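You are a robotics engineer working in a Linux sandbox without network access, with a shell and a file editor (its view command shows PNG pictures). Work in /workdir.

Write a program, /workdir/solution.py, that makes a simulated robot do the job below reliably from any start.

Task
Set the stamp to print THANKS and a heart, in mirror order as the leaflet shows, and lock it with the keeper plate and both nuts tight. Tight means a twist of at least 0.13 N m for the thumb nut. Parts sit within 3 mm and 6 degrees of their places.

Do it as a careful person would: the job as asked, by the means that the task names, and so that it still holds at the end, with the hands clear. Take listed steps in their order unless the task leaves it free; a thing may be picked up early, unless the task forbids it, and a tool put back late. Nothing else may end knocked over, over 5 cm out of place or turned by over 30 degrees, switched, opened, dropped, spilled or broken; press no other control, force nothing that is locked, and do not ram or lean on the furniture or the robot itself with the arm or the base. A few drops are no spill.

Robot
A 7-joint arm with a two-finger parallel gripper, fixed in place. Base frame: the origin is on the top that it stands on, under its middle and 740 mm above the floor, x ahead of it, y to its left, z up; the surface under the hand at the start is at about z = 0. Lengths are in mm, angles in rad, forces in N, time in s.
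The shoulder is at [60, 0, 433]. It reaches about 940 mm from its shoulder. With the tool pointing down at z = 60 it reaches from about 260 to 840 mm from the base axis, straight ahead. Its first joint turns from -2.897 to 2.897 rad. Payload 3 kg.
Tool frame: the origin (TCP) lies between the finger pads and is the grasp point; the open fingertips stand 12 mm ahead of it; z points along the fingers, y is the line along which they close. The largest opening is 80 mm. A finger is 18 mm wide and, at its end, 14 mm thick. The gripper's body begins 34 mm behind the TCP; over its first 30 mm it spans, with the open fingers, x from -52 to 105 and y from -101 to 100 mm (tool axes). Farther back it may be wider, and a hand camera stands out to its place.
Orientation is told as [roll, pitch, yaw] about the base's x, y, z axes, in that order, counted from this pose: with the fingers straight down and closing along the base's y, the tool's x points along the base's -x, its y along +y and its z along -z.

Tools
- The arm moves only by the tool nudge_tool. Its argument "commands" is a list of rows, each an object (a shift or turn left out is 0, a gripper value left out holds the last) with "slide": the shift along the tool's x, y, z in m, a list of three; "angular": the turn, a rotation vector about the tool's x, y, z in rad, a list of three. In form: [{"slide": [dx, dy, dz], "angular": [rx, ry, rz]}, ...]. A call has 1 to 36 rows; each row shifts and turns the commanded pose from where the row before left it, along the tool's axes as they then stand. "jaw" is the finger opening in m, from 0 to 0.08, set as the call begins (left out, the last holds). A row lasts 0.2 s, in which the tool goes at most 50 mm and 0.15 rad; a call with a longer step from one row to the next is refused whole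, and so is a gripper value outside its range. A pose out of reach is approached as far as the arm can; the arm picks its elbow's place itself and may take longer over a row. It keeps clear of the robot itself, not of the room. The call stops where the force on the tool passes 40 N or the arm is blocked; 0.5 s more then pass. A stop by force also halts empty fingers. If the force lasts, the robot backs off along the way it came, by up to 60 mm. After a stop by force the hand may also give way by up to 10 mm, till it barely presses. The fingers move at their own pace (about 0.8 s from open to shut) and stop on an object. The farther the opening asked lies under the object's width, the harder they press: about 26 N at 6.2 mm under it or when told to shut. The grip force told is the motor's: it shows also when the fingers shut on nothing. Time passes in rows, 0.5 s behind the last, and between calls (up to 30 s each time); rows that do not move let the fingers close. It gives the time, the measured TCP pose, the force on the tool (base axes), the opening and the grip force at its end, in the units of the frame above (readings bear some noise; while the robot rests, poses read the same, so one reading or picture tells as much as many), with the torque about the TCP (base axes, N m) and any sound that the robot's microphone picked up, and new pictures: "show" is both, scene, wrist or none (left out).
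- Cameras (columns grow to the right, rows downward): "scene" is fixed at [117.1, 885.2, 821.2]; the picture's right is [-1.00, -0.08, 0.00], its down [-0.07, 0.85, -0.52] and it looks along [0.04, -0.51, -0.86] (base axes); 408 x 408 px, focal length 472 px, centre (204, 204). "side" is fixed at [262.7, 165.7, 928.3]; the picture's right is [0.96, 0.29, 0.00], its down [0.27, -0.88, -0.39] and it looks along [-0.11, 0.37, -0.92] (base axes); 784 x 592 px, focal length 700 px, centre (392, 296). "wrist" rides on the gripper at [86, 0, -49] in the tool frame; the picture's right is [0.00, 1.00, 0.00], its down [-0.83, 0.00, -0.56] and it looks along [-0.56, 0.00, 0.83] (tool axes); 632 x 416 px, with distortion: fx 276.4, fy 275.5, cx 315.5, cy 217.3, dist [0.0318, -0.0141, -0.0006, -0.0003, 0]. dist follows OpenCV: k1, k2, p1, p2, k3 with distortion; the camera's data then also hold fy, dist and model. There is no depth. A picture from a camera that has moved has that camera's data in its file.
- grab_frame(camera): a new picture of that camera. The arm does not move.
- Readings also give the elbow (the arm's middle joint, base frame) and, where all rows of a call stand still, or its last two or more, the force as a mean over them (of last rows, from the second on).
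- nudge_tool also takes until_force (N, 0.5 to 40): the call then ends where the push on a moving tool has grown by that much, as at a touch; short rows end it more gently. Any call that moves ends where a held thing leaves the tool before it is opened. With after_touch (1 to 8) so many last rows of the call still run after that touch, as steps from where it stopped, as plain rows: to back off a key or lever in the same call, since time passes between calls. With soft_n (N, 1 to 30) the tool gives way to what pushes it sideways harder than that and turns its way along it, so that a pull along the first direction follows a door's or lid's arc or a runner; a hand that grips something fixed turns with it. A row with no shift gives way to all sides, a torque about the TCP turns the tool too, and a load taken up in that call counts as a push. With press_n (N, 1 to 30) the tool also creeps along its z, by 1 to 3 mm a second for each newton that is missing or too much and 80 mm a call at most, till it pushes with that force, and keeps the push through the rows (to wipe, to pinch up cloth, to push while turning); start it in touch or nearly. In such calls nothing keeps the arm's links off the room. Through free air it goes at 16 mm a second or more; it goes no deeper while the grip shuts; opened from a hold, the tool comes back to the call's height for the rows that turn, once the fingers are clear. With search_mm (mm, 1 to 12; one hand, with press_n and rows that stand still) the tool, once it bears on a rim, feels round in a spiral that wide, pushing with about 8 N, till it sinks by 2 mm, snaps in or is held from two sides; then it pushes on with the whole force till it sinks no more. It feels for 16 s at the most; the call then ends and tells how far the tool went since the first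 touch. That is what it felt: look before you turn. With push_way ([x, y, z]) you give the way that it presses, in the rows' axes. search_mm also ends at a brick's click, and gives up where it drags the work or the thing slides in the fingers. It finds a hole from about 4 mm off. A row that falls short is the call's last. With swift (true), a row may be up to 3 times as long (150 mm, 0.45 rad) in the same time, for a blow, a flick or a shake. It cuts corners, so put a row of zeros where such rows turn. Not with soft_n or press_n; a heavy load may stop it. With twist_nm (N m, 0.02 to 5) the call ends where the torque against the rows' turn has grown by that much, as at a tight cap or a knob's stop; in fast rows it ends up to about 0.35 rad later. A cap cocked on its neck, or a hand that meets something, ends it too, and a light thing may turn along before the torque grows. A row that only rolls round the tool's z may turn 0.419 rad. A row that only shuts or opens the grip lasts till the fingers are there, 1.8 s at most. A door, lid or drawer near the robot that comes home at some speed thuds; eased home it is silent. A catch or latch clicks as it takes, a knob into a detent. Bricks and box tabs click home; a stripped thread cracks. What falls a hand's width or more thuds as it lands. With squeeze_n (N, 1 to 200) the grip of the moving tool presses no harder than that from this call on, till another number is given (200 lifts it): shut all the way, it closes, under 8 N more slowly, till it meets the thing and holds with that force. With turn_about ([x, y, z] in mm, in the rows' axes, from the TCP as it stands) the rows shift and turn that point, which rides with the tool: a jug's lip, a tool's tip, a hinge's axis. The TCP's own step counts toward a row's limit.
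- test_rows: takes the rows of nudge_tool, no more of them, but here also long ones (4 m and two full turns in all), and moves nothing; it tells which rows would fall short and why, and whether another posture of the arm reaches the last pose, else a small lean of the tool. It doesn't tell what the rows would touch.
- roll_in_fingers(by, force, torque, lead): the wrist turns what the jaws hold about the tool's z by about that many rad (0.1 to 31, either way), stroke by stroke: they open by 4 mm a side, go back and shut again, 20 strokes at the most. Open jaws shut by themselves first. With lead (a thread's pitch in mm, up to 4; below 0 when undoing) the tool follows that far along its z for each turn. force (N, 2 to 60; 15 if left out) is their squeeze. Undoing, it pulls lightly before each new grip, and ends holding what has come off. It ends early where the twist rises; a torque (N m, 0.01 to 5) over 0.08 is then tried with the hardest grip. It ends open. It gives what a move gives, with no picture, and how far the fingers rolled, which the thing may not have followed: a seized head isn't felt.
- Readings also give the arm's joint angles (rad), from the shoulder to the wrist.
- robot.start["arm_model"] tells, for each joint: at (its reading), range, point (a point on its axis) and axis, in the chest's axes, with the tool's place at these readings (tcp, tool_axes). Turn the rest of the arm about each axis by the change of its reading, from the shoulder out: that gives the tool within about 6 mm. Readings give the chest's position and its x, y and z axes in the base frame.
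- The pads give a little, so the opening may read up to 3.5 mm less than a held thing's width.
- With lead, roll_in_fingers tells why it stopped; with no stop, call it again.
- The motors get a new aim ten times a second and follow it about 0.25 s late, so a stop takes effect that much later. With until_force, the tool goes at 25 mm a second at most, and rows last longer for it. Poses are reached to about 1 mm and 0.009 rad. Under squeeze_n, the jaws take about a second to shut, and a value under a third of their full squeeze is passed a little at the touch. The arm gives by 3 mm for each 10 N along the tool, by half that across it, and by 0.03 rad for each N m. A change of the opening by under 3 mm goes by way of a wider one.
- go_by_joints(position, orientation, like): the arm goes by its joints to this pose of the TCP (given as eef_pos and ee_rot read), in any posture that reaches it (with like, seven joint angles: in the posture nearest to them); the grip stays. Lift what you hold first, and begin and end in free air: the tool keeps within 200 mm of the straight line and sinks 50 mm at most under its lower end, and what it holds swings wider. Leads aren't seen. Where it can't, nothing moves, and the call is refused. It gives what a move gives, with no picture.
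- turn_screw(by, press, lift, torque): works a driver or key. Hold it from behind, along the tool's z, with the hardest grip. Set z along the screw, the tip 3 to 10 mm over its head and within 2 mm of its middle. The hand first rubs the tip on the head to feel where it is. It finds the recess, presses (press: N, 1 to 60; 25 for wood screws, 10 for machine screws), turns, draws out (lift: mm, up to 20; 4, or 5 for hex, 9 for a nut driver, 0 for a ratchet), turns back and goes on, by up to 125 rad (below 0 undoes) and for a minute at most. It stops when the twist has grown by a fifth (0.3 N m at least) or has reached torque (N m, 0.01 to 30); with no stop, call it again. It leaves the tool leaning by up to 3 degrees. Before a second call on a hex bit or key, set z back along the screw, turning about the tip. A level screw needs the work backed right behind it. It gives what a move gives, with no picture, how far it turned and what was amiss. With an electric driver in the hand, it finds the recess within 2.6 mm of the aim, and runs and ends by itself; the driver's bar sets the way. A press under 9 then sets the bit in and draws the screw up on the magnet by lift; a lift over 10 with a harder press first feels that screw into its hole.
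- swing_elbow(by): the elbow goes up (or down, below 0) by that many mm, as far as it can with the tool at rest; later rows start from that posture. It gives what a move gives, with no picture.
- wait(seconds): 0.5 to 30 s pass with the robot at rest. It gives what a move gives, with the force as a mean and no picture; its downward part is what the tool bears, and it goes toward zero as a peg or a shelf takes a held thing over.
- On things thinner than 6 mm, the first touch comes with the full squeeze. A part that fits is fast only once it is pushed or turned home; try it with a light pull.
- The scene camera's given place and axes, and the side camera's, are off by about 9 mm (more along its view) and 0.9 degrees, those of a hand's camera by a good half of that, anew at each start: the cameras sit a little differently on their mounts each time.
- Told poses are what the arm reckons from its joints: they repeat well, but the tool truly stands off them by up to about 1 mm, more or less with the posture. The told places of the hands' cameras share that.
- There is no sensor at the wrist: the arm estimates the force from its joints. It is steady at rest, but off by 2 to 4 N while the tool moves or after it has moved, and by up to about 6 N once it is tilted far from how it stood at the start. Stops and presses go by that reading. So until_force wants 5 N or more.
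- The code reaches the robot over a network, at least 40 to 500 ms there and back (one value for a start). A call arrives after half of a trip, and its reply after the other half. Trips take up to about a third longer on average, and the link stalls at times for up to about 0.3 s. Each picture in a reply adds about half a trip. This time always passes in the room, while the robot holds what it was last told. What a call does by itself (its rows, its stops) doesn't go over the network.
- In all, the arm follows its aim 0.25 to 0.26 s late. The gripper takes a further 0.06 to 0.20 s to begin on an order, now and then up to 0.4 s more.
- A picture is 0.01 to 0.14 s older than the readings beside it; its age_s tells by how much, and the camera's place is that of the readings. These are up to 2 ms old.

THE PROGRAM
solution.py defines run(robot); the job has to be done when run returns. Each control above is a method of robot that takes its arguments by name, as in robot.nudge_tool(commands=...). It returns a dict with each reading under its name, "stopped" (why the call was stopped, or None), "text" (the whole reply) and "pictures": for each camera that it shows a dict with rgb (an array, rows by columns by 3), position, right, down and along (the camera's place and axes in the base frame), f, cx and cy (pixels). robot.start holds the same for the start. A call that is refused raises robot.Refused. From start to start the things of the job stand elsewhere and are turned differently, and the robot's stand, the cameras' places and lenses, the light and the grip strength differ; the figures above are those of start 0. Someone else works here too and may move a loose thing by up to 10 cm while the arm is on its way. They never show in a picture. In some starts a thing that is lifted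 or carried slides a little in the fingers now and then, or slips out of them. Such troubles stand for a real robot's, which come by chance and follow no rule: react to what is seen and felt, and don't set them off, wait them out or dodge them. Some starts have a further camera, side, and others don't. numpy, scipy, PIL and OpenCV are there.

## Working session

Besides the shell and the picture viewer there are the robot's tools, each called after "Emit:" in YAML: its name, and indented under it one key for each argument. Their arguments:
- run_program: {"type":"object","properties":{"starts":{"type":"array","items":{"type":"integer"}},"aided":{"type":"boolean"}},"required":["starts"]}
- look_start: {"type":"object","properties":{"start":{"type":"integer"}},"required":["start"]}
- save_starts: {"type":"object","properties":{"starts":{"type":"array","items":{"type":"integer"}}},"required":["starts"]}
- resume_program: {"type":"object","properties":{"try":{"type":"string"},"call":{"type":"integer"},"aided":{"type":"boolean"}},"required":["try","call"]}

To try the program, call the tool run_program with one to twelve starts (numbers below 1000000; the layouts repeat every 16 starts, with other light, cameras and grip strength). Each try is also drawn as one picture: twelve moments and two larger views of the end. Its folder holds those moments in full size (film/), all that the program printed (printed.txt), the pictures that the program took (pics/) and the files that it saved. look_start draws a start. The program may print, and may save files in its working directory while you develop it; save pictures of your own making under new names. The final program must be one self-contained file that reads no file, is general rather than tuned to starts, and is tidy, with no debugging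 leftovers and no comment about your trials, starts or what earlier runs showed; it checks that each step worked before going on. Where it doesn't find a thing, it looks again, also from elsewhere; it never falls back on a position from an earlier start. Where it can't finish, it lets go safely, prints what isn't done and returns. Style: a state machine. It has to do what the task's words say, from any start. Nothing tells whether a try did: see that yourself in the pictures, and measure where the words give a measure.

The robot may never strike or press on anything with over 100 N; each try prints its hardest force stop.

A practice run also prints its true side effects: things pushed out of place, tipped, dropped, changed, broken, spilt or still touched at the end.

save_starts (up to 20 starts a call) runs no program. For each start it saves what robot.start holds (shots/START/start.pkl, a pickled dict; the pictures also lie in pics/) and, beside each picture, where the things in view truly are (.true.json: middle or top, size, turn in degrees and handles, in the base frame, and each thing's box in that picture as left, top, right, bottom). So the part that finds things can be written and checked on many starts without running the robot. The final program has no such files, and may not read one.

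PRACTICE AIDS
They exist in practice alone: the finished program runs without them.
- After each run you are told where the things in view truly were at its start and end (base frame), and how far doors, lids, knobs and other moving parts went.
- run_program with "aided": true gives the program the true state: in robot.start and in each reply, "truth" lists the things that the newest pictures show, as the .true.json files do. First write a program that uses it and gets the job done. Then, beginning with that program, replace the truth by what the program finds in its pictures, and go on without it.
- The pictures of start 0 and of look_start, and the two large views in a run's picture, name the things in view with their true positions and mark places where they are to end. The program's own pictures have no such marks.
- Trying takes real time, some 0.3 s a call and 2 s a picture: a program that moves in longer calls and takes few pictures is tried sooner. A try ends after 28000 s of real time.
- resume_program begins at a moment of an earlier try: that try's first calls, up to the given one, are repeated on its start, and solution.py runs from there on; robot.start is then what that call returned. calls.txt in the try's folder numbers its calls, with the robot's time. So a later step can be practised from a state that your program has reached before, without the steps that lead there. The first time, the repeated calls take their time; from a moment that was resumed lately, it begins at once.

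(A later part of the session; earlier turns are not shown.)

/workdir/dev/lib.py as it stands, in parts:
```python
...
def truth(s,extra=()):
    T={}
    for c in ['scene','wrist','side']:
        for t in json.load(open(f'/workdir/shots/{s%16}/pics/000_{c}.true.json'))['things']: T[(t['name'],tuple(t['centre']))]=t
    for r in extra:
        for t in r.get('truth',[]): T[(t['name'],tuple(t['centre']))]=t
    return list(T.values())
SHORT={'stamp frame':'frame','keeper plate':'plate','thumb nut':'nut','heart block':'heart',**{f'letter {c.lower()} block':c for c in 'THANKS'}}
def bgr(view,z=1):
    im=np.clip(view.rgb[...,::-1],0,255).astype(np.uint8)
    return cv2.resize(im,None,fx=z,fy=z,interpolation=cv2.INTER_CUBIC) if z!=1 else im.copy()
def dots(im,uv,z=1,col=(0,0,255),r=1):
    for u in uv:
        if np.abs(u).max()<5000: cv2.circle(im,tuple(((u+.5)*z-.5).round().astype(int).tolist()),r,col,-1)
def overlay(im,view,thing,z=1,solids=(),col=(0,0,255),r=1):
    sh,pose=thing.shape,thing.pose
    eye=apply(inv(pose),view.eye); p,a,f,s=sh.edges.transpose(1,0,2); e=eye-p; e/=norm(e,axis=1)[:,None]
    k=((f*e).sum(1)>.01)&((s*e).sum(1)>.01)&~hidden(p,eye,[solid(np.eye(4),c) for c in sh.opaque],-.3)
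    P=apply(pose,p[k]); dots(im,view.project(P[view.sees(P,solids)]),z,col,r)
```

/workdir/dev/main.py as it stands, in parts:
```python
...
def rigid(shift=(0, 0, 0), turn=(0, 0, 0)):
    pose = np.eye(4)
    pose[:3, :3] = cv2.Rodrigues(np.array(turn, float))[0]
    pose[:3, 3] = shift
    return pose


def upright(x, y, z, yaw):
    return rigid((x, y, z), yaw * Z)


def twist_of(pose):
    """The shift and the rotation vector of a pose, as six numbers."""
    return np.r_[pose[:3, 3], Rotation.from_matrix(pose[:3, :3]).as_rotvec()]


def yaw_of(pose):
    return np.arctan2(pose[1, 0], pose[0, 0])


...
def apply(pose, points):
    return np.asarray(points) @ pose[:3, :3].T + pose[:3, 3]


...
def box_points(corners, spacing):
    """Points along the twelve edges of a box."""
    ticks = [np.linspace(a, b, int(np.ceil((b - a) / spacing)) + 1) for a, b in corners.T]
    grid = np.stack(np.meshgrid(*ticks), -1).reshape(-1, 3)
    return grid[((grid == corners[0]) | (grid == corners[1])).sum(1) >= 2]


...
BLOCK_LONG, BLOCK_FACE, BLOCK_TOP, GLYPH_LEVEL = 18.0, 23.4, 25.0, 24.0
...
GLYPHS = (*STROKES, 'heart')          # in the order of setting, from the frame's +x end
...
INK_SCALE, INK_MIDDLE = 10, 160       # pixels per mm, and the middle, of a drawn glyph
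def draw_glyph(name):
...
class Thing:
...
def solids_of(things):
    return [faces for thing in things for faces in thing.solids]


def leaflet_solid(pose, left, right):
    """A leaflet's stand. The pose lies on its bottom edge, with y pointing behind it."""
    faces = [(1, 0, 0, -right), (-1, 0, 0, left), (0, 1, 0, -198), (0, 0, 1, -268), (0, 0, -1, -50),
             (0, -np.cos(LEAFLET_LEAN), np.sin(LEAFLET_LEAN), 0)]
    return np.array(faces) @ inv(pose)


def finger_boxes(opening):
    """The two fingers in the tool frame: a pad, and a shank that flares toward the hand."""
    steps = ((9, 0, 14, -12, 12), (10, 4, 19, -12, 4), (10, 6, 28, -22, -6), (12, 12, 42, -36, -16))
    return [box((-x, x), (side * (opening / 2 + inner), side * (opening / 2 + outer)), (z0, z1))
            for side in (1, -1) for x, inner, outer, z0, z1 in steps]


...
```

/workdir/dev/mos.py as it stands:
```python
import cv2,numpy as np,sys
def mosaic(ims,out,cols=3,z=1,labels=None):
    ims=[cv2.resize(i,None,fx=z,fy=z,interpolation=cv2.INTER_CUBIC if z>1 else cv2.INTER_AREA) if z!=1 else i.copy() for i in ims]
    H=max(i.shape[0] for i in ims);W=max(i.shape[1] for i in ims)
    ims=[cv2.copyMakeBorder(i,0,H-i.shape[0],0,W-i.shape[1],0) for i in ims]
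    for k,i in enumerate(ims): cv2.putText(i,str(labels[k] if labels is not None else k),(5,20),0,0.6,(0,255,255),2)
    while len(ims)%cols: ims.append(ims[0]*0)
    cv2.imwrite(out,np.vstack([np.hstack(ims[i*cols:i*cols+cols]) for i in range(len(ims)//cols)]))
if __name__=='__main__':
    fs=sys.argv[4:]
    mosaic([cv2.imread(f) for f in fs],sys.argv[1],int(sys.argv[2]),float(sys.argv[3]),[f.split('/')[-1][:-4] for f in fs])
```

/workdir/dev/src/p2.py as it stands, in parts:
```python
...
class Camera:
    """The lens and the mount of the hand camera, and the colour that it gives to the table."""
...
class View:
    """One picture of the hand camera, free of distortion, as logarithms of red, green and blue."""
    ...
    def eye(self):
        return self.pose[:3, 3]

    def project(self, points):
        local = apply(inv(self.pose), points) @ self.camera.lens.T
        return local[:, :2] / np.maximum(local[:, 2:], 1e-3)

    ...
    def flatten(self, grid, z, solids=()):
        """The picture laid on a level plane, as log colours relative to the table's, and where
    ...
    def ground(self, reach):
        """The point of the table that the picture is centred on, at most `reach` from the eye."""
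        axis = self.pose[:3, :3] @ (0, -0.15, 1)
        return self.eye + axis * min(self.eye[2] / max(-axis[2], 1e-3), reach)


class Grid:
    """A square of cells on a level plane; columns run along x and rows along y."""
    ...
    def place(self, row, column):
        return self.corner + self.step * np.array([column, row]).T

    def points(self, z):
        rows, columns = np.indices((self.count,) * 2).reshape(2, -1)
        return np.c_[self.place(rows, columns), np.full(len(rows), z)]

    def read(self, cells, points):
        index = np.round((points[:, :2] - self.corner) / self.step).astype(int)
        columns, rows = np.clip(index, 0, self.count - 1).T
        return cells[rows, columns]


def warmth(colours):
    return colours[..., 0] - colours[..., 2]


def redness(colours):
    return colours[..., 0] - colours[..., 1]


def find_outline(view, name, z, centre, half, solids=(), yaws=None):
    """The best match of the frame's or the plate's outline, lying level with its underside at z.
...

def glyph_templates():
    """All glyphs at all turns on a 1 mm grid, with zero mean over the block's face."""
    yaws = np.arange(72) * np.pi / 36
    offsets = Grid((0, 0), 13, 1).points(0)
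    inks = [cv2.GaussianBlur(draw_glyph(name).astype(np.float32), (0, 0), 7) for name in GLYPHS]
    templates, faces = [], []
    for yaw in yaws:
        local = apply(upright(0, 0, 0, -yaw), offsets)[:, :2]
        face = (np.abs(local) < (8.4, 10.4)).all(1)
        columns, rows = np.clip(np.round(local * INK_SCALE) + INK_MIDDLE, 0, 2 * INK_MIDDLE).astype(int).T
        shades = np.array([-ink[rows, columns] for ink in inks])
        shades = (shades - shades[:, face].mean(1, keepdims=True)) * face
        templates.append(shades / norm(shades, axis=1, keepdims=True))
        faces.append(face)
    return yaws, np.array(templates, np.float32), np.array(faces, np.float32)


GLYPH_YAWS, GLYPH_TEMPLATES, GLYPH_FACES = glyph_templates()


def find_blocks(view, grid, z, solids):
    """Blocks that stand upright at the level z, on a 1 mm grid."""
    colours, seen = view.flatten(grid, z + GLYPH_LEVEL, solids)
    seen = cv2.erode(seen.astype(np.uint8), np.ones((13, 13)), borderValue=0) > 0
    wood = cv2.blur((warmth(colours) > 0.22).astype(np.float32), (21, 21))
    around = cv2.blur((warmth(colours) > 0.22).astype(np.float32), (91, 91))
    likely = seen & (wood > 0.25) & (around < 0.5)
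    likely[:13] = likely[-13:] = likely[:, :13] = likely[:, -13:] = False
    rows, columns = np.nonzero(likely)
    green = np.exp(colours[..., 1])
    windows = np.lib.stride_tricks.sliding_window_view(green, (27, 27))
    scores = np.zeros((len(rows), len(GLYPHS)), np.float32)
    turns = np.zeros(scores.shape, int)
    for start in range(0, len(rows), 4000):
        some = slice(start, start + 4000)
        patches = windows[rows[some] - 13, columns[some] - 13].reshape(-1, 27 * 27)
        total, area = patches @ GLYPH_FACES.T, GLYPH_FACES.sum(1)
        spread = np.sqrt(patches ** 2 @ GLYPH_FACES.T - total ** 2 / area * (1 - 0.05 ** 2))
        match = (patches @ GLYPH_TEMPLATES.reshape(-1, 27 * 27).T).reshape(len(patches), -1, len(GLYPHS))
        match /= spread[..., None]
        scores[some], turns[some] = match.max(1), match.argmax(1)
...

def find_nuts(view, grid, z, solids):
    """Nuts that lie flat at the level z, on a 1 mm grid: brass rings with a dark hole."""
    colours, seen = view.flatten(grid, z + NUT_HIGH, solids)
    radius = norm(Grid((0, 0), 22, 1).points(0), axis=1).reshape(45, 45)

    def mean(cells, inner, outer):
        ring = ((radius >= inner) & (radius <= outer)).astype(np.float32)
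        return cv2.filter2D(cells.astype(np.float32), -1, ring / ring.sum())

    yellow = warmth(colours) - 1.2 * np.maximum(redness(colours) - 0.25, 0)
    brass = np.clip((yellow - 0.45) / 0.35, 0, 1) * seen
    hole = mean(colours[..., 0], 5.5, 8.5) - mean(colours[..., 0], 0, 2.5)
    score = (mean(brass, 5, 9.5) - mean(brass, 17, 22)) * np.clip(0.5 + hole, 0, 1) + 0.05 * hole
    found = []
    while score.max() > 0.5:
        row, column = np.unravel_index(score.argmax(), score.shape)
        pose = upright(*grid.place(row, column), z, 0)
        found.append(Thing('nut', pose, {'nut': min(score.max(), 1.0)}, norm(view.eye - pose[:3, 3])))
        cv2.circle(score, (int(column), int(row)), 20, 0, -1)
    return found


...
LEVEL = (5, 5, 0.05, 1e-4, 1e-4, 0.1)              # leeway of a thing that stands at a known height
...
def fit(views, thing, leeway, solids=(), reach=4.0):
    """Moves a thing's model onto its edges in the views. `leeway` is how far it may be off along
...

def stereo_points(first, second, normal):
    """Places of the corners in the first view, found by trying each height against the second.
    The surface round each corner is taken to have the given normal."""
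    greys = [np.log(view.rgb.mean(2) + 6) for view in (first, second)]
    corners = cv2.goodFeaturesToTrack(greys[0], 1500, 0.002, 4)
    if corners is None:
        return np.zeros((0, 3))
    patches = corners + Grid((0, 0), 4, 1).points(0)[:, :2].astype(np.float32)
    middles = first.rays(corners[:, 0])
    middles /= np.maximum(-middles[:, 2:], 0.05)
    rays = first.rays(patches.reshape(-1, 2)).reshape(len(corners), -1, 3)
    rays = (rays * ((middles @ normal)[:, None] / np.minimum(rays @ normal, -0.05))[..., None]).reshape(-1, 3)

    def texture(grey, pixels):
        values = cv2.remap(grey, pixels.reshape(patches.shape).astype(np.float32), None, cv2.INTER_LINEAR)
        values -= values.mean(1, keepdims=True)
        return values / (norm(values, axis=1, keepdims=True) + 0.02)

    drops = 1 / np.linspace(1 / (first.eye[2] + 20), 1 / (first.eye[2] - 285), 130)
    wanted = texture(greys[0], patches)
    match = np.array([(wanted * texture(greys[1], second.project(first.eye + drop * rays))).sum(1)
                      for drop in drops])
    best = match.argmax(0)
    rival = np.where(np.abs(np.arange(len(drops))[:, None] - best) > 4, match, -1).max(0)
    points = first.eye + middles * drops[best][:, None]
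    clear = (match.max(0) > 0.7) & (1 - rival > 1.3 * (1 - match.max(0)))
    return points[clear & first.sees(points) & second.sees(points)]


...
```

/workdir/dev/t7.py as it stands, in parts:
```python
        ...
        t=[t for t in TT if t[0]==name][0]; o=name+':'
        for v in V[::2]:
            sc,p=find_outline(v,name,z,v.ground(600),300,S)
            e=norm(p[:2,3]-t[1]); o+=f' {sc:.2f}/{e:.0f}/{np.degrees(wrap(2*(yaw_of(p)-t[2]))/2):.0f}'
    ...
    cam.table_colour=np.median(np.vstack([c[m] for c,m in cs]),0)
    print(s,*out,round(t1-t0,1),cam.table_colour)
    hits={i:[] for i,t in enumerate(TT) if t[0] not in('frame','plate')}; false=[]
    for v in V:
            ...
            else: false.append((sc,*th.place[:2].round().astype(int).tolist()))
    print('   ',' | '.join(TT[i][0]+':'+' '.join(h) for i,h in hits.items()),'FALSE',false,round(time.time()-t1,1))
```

```bash
cd /workdir; python3 - <<'E'
s=open('dev/src/p2.py').read()
a=s.index('def glyph_templates'); b=s.index('def find_nuts')
new='''def glyph_templates():
    """For each turn of a block, on a 1 mm grid: its face, each glyph's shades with zero mean over
    the face, and weights for the bare wood that each glyph leaves."""
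    yaws = np.arange(72) * np.pi / 36
    offsets = Grid((0, 0), 13, 1).points(0)
    inks = [cv2.GaussianBlur(draw_glyph(name) / 255, (0, 0), 7) for name in GLYPHS]
    faces, shades, bare = [], [], []
    for yaw in yaws:
        local = apply(upright(0, 0, 0, -yaw), offsets)[:, :2]
        columns, rows = np.clip(np.round(local * INK_SCALE) + INK_MIDDLE, 0, 2 * INK_MIDDLE).astype(int).T
        light = np.array([1 - ink[rows, columns] for ink in inks])
        faces.append((np.abs(local) < (8.4, 10.4)).all(1))
        shades.append((light - light[:, faces[-1]].mean(1, keepdims=True)) * faces[-1])
        bare.append((light > 0.9) * faces[-1])
    faces, shades, bare = (np.array(a, np.float32) for a in (faces, shades, bare))
    return yaws, faces, shades / norm(shades, axis=2, keepdims=True), bare / bare.sum(2, keepdims=True)


GLYPH_YAWS, GLYPH_FACES, GLYPH_SHADES, GLYPH_BARE = glyph_templates()


def find_blocks(view, grid, z, solids):
    """Blocks that stand upright at the level z, on a 1 mm grid."""
    colours, seen = view.flatten(grid, z + GLYPH_LEVEL, solids)
    seen = cv2.erode(seen.astype(np.uint8), np.ones((13, 13)), borderValue=0) > 0
    wood = np.clip((warmth(colours) - 0.1) / 0.15, 0, 1)
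    likely = seen & (cv2.blur(wood, (21, 21)) > 0.25) & (cv2.blur(wood, (91, 91)) < 0.6)
    rows, columns = np.nonzero(likely[13:-13, 13:-13])
    green_windows, wood_windows = (np.lib.stride_tricks.sliding_window_view(cells, (27, 27))
                                   for cells in (np.exp(colours[..., 1]), wood))
    scores = np.zeros((len(rows), len(GLYPHS)), np.float32)
    turns = np.zeros(scores.shape, int)
    for start in range(0, len(rows), 4000):
        some = slice(start, start + 4000)
        green, woody = (w[rows[some], columns[some]].reshape(-1, 27 * 27) for w in (green_windows, wood_windows))
        mean_square = (green @ GLYPH_FACES.T) ** 2 / GLYPH_FACES.sum(1)
        spread = np.sqrt(green ** 2 @ GLYPH_FACES.T - mean_square * (1 - 0.05 ** 2))
        match = np.tensordot(green, GLYPH_SHADES, (1, 2)) / spread[..., None]
        match *= np.minimum(np.tensordot(woody, GLYPH_BARE, (1, 2)) / 0.9, 1)
        scores[some], turns[some] = match.max(1), match.argmax(1)
    rows, columns = rows + 13, columns + 13
    hue = cv2.blur(redness(colours), (15, 15))[rows, columns]
    brass = cv2.blur(warmth(colours), (15, 15))[rows, columns] > 0.62
    scores[(hue > 0.4) | brass, :-1] *= 0.6
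    scores[hue < 0.3, -1] *= 0.6
    found, places = [], grid.place(rows, columns)
    while scores.max(initial=0) > 0.64:
        index, glyph = np.unravel_index(scores.argmax(), scores.shape)
        apart = norm(places - places[index], axis=1)
        pose = upright(*places[index], z, GLYPH_YAWS[turns[index, glyph]])
        found.append(Thing(GLYPHS[glyph], pose, dict(zip(GLYPHS, scores[apart < 4].max(0))),
                           norm(view.eye - pose[:3, 3])))
        scores[apart < 16] = 0
    return found


'''
s=s[:a]+new+s[b:]
a=s.index('def stereo_points')
s=s[:a]+'''def calibrate(camera, views, things, solids):
    """Corrects the camera's mount, and the poses of the frame and the plate, so that all views
    agree. Returns the height of the table and the number of sightings that agree."""
    sightings = []
    for view, (index, thing) in itertools.product(views, enumerate(things)):
        others = solids + solids_of(t for t in things if t is not thing)
        score, pose = find_outline(view, thing.name, thing.place[2], thing.place, 36, others,
                                   yaw_of(thing.pose) + np.linspace(-0.07, 0.07, 7))
        seen = fit([view], Thing(thing.name, pose), (5, 5, 10, 0.015, 0.015, 0.05), others, reach=9)
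        if score > 0.35 and seen.support > 0.5:
            spread = inv(seen.information + 1e-6 * np.eye(6)) + np.diag(np.square([0.25] * 3 + [0.0015] * 3))
            sightings.append((view.tool, inv(view.pose) @ seen.pose, index, np.linalg.cholesky(inv(spread)).T))

    def unpack(x):
        poses = [upright(*thing.place, yaw_of(thing.pose)) @ upright(dx, dy, x[6], turn)
                 for thing, (dx, dy, turn) in zip(things, x[7:].reshape(-1, 3))]
        return camera.mount @ rigid(x[:3], x[3:6]), poses

    def errors(x):
        mount, poses = unpack(x)
        misses = [weight @ twist_of(inv(tool @ mount @ seen) @ poses[index])
                  for tool, seen, index, weight in sightings]
        return np.concatenate([*misses, x[:7] / (8, 8, 8, 0.012, 0.012, 0.012, 0.6)])

    x = np.zeros(7 + 3 * len(things))
    for loss in ('soft_l1', 'cauchy'):
        x = least_squares(errors, x, loss=loss, f_scale=2, x_scale='jac').x
    agreeing = (norm(errors(x)[:-7].reshape(-1, 6), axis=1) < 6).sum()
    camera.mount, poses = unpack(x)
    for thing, pose in zip(things, poses):
        thing.pose = pose
    return x[6], agreeing


'''+s[a:]
open('dev/src/p2.py','w').write(s)
s=open('dev/t7.py').read()
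s=s.replace("for v in V[::2]:\n","for v in V[::2][:0]:\n").replace("' '.join(h)","str(len(h))+' '+min(h,key=lambda x:int(x[1:]),default='')+('!' if any(x[0]!=TT[i][0][0] for x in h) else '')").replace("'FALSE',false,","'FALSE',len(false),sorted(false,key=lambda x:-int(x[0][1:]))[:3],").replace("    print(s,*out,round(t1-t0,1),cam.table_colour)\n","").replace("print('   ',","print(s,")
open('dev/t7.py','w').write(s)
E
python3 dev/t7.py
cat > dev/t8.py <<'E'
from lib import *
L=pickle.load(open('/workdir/runs/004_start13/log.pkl','rb'))
T={t['name']:t for t in L[0]['truth']}
for i,r in enumerate(L): print(i,np.round(r['eef_pos']),np.round(r['ee_rot'],1),end=';') if 7<i<28 else 0
print()
for sub in [range(8,28),[8,9,10,11],[12,13,14,15],[16,17,18,19],[20,21,22,23],[24,25,26,27],[2,3,8,12,16,20]]:
    cam=Camera(L[0]); m0=cam.mount.copy(); V=[View(cam,L[i]) for i in sub]
    th=[Thing(SHORT[n],upright(*np.array(T[n]['centre'][:2])+3,z,np.radians(T[n]['yaw']))) for n,z in(('stamp frame',0),('keeper plate',12))]
    t0=time.time(); r=calibrate(cam,V,th,[]); 
    print(list(sub)[:6],np.round(r,2),twist_of(inv(m0)@cam.mount)*[1,1,1,100,100,100],cam.mount[:3,3],th[0].place,np.degrees(yaw_of(th[0].pose)).round(2),round(time.time()-t0,1))
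    if len(sub)==20:
        pickle.dump(cam.mount,open('/workdir/dev/mount13.pkl','wb')); cam.mount_error=1.5; ims=[]
        for v in V[:6:3]:
            im=bgr(v,1.5)
            for t in th: overlay(im,v,t,1.5)
            for b in finger_boxes(v.opening): dots(im,v.project(apply(v.tool,box_points(b,1.5))),1.5,(0,255,0),0)
            ims.append(im)
mosaic(ims,'/workdir/pics/a.png',2)
E
python3 dev/t8.py
```

```text
0 T:4 T91 | H:6 H87 | A:4 A90 | N:4 N87 | K:4 K84 | S:3 S68 | heart:4 h95 | nut:5 n91 | nut:4 n100 FALSE 0 [] 2.7
1 T:3 T87 | H:3 H87 | A:4 A90 | N:5 N85 | K:6 K83 | S:5 S82 | heart:5 h92 | nut:3 n100 | nut:6 n99 FALSE 0 [] 2.9
2 T:6 T64 | H:3 H74 | A:6 A84 | N:2 A73! | K:5 K75 | S:0  | heart:4 h91 | nut:5 n63 | nut:4 n80 FALSE 0 [] 2.0
3 T:7 T65 | H:1 H86 | A:5 A85 | N:5 N87 | K:4 K84 | S:4 S74 | heart:5 h94 | nut:5 n92 | nut:5 n88 FALSE 0 [] 2.2
4 T:2 T77 | H:5 H78 | A:5 A83 | N:6 N75 | K:3 K83 | S:5 S70 | heart:6 h90 | nut:4 n65 | nut:6 n98 FALSE 0 [] 2.8
5 T:3 T90 | H:6 H84 | A:6 A86 | N:5 N85 | K:4 K90 | S:6 S80 | heart:5 h93 | nut:3 n100 | nut:6 n100 FALSE 0 [] 2.7
6 T:4 T86 | H:6 H85 | A:4 A87 | N:4 A74! | K:4 K82 | S:5 S64 | heart:4 h93 | nut:6 n99 | nut:5 n98 FALSE 0 [] 2.2
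7 T:4 T89 | H:2 H88 | A:4 A93 | N:6 N87 | K:4 K83 | S:6 S86 | heart:3 h94 | nut:6 n70 | nut:4 n100 FALSE 4 [('A90', 52, 554), ('A88', 54, 555), ('H86', 224, 680)] 1.9
8 T:4 T84 | H:5 H80 | A:4 A90 | N:4 N79 | K:2 K81 | S:2 S68 | heart:3 h94 | nut:5 n55 | nut:2 n93 FALSE 0 [] 2.7
9 T:4 T87 | H:6 H84 | A:5 A91 | N:6 N87 | K:3 K78 | S:3 S89 | heart:6 h93 | nut:2 n95 | nut:4 n56 FALSE 0 [] 2.5
10 T:4 T79 | H:3 H72 | A:5 A84 | N:5 N68 | K:4 K72 | S:2 S66 | heart:4 h91 | nut:4 n60 | nut:5 n78 FALSE 0 [] 2.7
11 T:3 T86 | H:3 H80 | A:3 A90 | N:1 N73 | K:4 K86 | S:5 S68 | heart:4 h94 | nut:5 n100 | nut:1 n100 FALSE 0 [] 2.7
8 [506. 225. 120.] [ 0.  -0.  -3.1];9 [506. 225. 120.] [-0.   0.5 -3.1];10 [506. 224.  61.] [ 0.   0.  -3.1];11 [506. 225. 119.] [ 0.  -0.   1.7];12 [506. 225. 120.] [0.  0.5 1.7];13 [506. 225.  60.] [0.  0.  1.7];14 [506. 225. 120.] [ 0.  -0.   0.1];15 [506. 225. 120.] [0.  0.5 0.1];16 [505. 225.  60.] [0.  0.  0.1];17 [506. 226. 120.] [ 0.   0.  -1.5];18 [506. 225. 120.] [ 0.   0.5 -1.5];19 [506. 226.  59.] [ 0.   0.  -1.5];20 [491. 154.  91.] [-0.   0.4 -1.5];21 [489. 154.  60.] [ 0.   0.  -1.5];22 [490. 154.  89.] [-0.   0.4  0.1];23 [490. 153.  61.] [-0.   0.   0.1];24 [490. 154.  90.] [0.  0.4 1.7];25 [490. 154.  60.] [-0.  -0.   1.7];26 [489. 154.  90.] [ 0.   0.4 -3.1];27 [490. 154.  60.] [-0.  -0.  -3.1];
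[8, 9, 10, 11, 12, 13] [-0.04 26.  ] [-2.21 -0.13  3.76 -0.13 -0.15  1.12] [ 84.5   -2.01 -46.71] [506.34 245.07  -0.04] 4.51 2.1
[8, 9, 10, 11] [-0.07  6.  ] [-2.61 -0.06  3.68 -0.13  0.    0.75] [ 84.48  -2.41 -46.82] [506.48 245.13  -0.07] 4.77 0.4
[12, 13, 14, 15] [-0.05  6.  ] [-1.9  -0.27  3.72 -0.09 -0.3   0.92] [ 84.64  -1.7  -46.67] [505.98 245.04  -0.05] 4.56 0.4
[16, 17, 18, 19] [-0.1  5. ] [-2.49  0.    3.46 -0.13 -0.02  0.81] [ 84.56  -2.29 -47.04] [506.28 245.08  -0.1 ] 4.65 0.4
[20, 21, 22, 23] [0.18 5.  ] [-2.72 -0.23  3.52 -0.1   0.08  0.84] [ 84.72  -2.52 -46.85] [505.79 245.36   0.18] 4.79 0.4
[24, 25, 26, 27] [0.07 4.  ] [-2.26  0.04  3.6   0.09 -0.12  0.86] [ 84.45  -2.06 -46.95] [562.39 477.85   0.07] 126.04 0.4
[2, 3, 8, 12, 16, 20] [-0.22 10.  ] [-2.51 -0.09  3.89 -0.14 -0.02  1.24] [ 84.39  -2.31 -46.63] [506.28 244.98  -0.22] 4.53 0.7
```

View /workdir/pics/a.png

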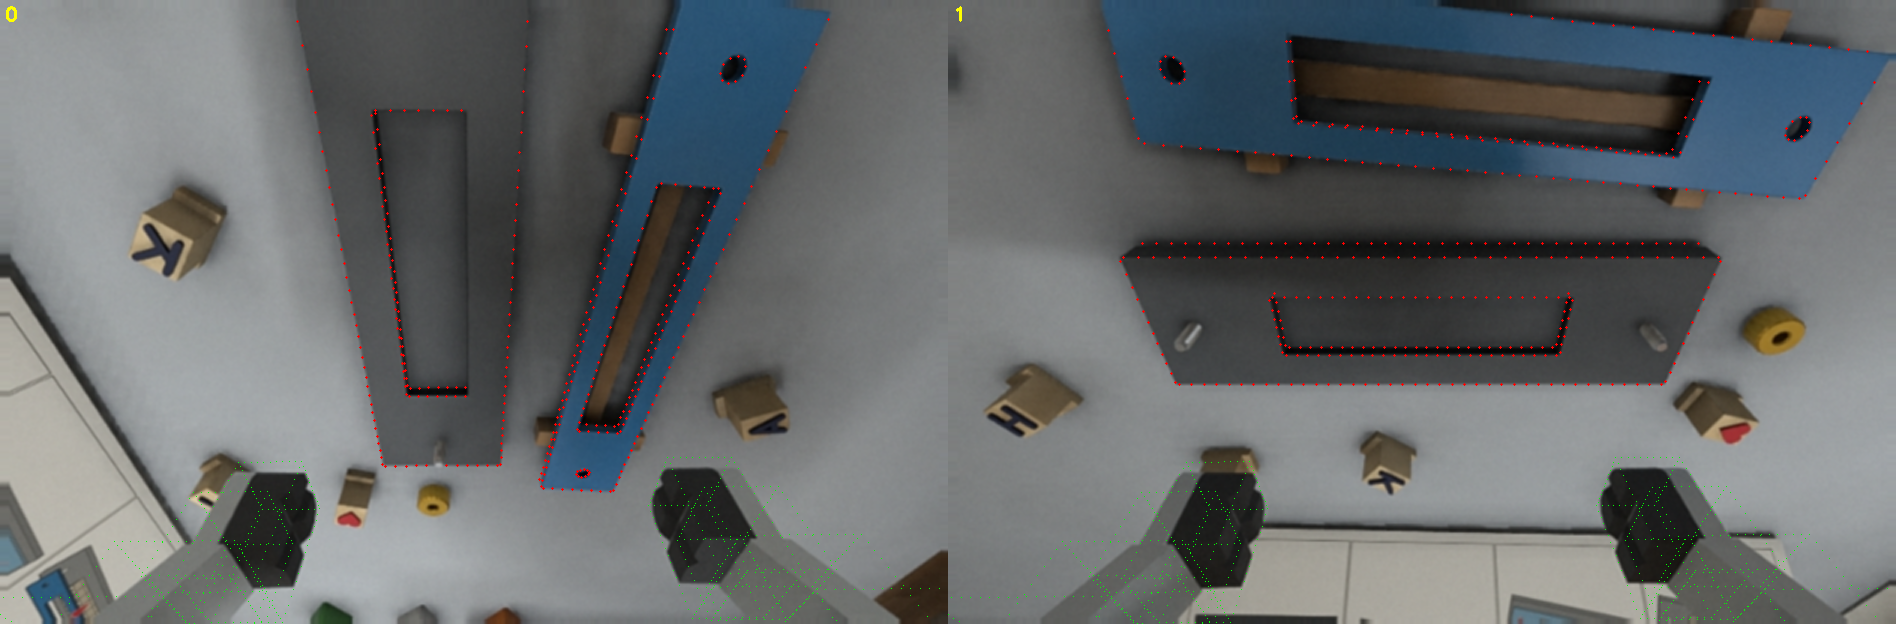

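```bash
cd /workdir; python3 - <<'E'
s=open('dev/src/p2.py').read()
s=s.replace("""        return np.concatenate([*misses, x[:7] / (8, 8, 8, 0.012, 0.012, 0.012, 0.6)])
""","""        return np.concatenate([*misses, x / np.r_[[8] * 3, [0.012] * 3, 0.6, [30, 30, 0.2] * len(things)]])
""").replace("errors(x)[:-7]","errors(x)[:-len(x)]")
s+='''def bare_table(view, grid, solids):
    """Which cells are in sight, and which of those show the table with nothing on it."""
    colours, seen = view.flatten(grid, 0, solids)
    colours = cv2.GaussianBlur(colours, (0, 0), 0.8)
    rough = cv2.morphologyEx(colours.mean(2), cv2.MORPH_GRADIENT, np.ones((3, 3))) > 0.14
    plain = (np.abs(warmth(colours)) < 0.11) & (np.abs(redness(colours)) < 0.08) & (colours.mean(2) > -0.75)
    return seen, seen & plain & ~rough


'''
open('dev/src/p2.py','w').write(s)
E
cat > dev/t9.py <<'E'
from lib import *
ims=[]
for s in range(12):
    L=pickle.load(open(f'/workdir/runs/007_start{s}/log.pkl','rb')); cam=Camera(L[0]); V=[View(cam,r) for r in L[1:]]
    T=truth(s,L); ls=pickle.load(open(f'/workdir/dev/leaf{s}.pkl','rb')); S=[leaflet_solid(p@rigid((0,-10,0)),l-10,r+10) for p,l,r in ls]
    pl=[t for t in T if t['name']=='keeper plate'][0]['centre']; fr=[t for t in T if t['name']=='stamp frame'][0]['centre']
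    cs=[v.flatten(Grid(pl,200,4),0,S) for v in V]
    cam.table_colour=np.median(np.vstack([c[m] for c,m in cs]),0)
    g=Grid(fr,660,4); r=[bare_table(v,g,S) for v in V]
    seen=np.sum([a for a,b in r],0); bare=np.sum([b for a,b in r],0)
    free=(bare>0)&(bare>=0.5*seen)
    op=cv2.morphologyEx(free.astype(np.uint8),cv2.MORPH_OPEN,np.ones((5,5)))
    n,lab,st,_=cv2.connectedComponentsWithStats(op); big=lab==1+st[1:,4].argmax()
    hull=cv2.convexHull(np.argwhere(big)[:,::-1].astype(np.int32))
    im=np.zeros((g.count,g.count,3),np.uint8); im[seen>0]=(60,60,120); im[free]=(120,120,120); im[big]=(220,220,220)
    cv2.polylines(im,[hull],True,(0,255,0))
    for t in T:
        if t['name'] in SHORT: dots(im,[(np.array(t['centre'][:2])-g.corner)/4],r=2)
    dots(im,[(np.array([60,0])-g.corner)/4],r=5,col=(255,0,0))
    ims.append(im[::-1].copy())
mosaic(ims,'/workdir/pics/a.png',4,1.2)
E
python3 dev/t9.py
cat > dev/t10.py <<'E'
from lib import *
L=pickle.load(open('/workdir/runs/006_start13/log.pkl','rb'))
cam=Camera(L[0]); cam.mount=pickle.load(open('/workdir/dev/mount13.pkl','rb')); cam.mount_error=1
cam.table_colour=np.log(np.array([140,143,146],np.float32)+6)
ims=[]
for i,r in enumerate(L[1:],1):
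    v=View(cam,r); w=r['grip_width']; line=f"{i} z{r['eef_pos'][2]:.0f} w{w:.0f} "
    g=Grid(v.ground(300),150,1)
    for th in find_blocks(v,g,0,[])+find_nuts(v,g,0,[]):
        f=fit([v],th,LEVEL,reach=4); f2=fit([v],Thing(th.name,f.pose),(3,3,3,.02,.02,.1),reach=2)
        line+=f"| {th.name}{th.scores[th.name]:.2f} {f.pose[0,3]:.1f},{f.pose[1,3]:.1f},{np.degrees(yaw_of(f.pose)):.1f} s{f.support:.2f} z{f2.pose[2,3]:.1f}"
    if 20.5<w<22.5:
        best=None
        for n,d in (('N',21),('heart',21),('nut',15)):
          for yaw in (0,np.pi):
            nom=rigid((0,0,d),(np.pi,0,0))@upright(0,0,0,yaw)
            f=fit([v],Thing(n,v.tool@nom),(3,.3,3,.005,.1,.005),reach=7)
            if best is None or f.support>best[0].support: best=(f,n,nom)
        f,n,nom=best; line+=f" HELD {n} {twist_of(inv(v.tool@nom)@f.pose)*[1,1,1,57,57,57]} s{f.support:.2f}"
        im=bgr(v,4); overlay(im,v,Thing(n,f.pose),4); ims.append(im[1080:1600,1000:1560].copy())
    if len(line)>16: print(line[:260])
mosaic(ims[::2][:6],'/workdir/pics/b.png',3)
E
python3 dev/t10.py
```

```text
1 z50 w40 | A0.88 363.2,88.9,24.2 s0.63 z-1.1
3 z60 w0 | A0.90 363.1,89.1,23.9 s0.72 z-1.0
4 z70 w0 | K0.78 517.9,344.1,-123.2 s0.69 z-1.5| nut0.74 680.8,157.7,-0.0 s0.83 z-0.9
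8 z70 w32 | K0.78 518.2,344.5,-123.5 s0.77 z-1.1
9 z50 w40 | N0.76 790.4,169.7,38.7 s0.60 z-1.2| nut0.51 682.8,156.5,-0.0 s0.41 z-0.2
10 z22 w22  HELD heart [-0.2  -0.05  0.93  0.11 -2.41 -0.08] s0.72
11 z61 w22 | nut0.57 680.5,157.8,-0.0 s0.72 z-0.8 HELD heart [-0.38 -0.06  0.84  0.02 -2.4   0.01] s0.63
12 z70 w22 | K0.74 517.9,344.4,-123.0 s0.69 z-0.3 HELD N [ 1.37  0.14  1.29 -0.07 -1.02 -0.03] s0.79
13 z38 w22  HELD N [ 1.5   0.06  1.39 -0.03 -0.9  -0.02] s0.83
14 z30 w22  HELD N [ 1.39  0.2   1.34 -0.04 -0.84 -0.01] s0.87
15 z30 w22  HELD N [-1.37 -0.11  1.35  0.05  0.73 -0.03] s0.88
16 z70 w33 | K0.73 517.9,344.5,-122.9 s0.77 z-0.6| A0.72 550.8,247.1,174.1 s0.46 z-1.1
17 z50 w41 | heart0.85 346.4,289.2,78.1 s0.82 z-0.7| T0.74 355.1,368.3,129.6 s0.81 z-1.1| nut1.00 339.6,239.0,0.0 s0.67 z-2.7
18 z21 w22 | nut1.00 339.6,239.4,0.0 s0.59 z-1.1 HELD heart [-1.91 -0.01 -0.74 -0.   -0.24  0.  ] s0.72
19 z60 w22 | heart0.66 370.9,363.5,59.6 s0.21 z0.0| nut1.00 339.6,239.7,-0.0 s0.68 z-0.9 HELD heart [ 0.41  0.2   1.64 -0.08  2.55  0.02] s0.75
20 z69 w10 | heart0.77 437.3,273.2,44.1 s0.26 z-1.1| K0.69 518.0,344.7,-123.2 s0.72 z-0.4
21 z39 w0 | heart0.66 439.8,274.9,43.0 s0.22 z0.5
22 z30 w0 | heart0.65 438.3,276.3,44.3 s0.23 z-0.6
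24 z70 w32 | heart0.78 436.4,272.6,43.2 s0.28 z1.6| K0.71 517.9,344.2,-123.1 s0.67 z-0.6| A0.68 553.2,248.6,171.8 s0.44 z-0.3
27 z70 w43 | A0.71 556.0,257.0,165.4 s0.50 z-0.1| heart0.64 539.0,157.4,136.8 s0.31 z-0.0
28 z60 w43 | A0.65 556.7,247.7,165.3 s0.40 z0.3
31 z70 w60 | K0.67 517.9,344.2,-122.5 s0.69 z-1.2| heart0.66 437.0,274.8,-82.6 s0.17 z-0.4| A0.64 554.1,248.2,167.0 s0.47 z0.6
32 z60 w40 | nut1.00 680.3,158.3,-0.0 s0.66 z-2.5
33 z15 w21 | nut0.98 680.4,157.6,-0.0 s0.59 z0.4 HELD nut [-2.44 -0.01 -1.85  0.02  2.14  0.  ] s0.72
34 z70 w21 | heart0.91 745.8,165.5,-70.3 s0.24 z0.2 HELD nut [-3.   -0.03 -2.2   0.01  2.19  0.  ] s0.81
35 z60 w21 | heart0.88 656.4,257.9,-70.6 s0.34 z0.5| N0.78 548.8,248.0,4.3 s0.46 z0.7| nut0.73 683.5,258.5,0.0 s0.34 z0.2| nut0.52 654.0,259.4,-0.0 s0.23 z-0.6 HELD nut [-2.76 -0.05 -2.09  0.02  2.1   0.  ] s0.77
36 z47 w21 | N0.71 549.6,247.6,6.1 s0.34 z1.8| nut0.84 653.9,259.9,-0.0 s0.25 z0.6| nut0.57 635.2,258.0,-0.0 s0.33 z-0.3 HELD nut [-2.73 -0.04 -2.07  0.02  2.09  0.  ] s0.82
37 z40 w21 | N0.66 549.4,247.2,3.5 s0.42 z-0.3| heart0.66 627.3,256.0,100.7 s0.22 z0.2| nut0.88 644.7,257.0,-0.0 s0.25 z-0.3 HELD nut [-3.02 -0.13 -2.15 -0.    1.95 -0.  ] s0.79
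38 z39 w34 | heart0.69 620.0,238.1,66.0 s0.24 z-0.1| N0.66 546.7,239.6,5.3 s0.44 z-0.1| nut0.90 633.2,225.4,-0.0 s0.29 z-0.6
39 z36 w32 | nut0.84 597.2,217.9,-0.0 s0.26 z0.3
40 z36 w32 | heart0.65 616.5,259.9,133.7 s0.28 z-0.1| A0.64 545.2,249.3,171.3 s0.24 z0.5| nut0.93 633.1,268.0,0.0 s0.28 z0.7
41 z37 w32 | nut0.86 595.1,220.9,-0.0 s0.28 z0.5
42 z37 w32 | A0.66 699.1,307.0,-164.8 s0.39 z-1.1| nut0.88 592.7,281.3,0.0 s0.27 z0.6
43 z80 w40 | H0.76 700.3,308.8,33.9 s0.78 z-0.6| nut1.00 598.7,264.8,0.0 s0.39 z0.1
```

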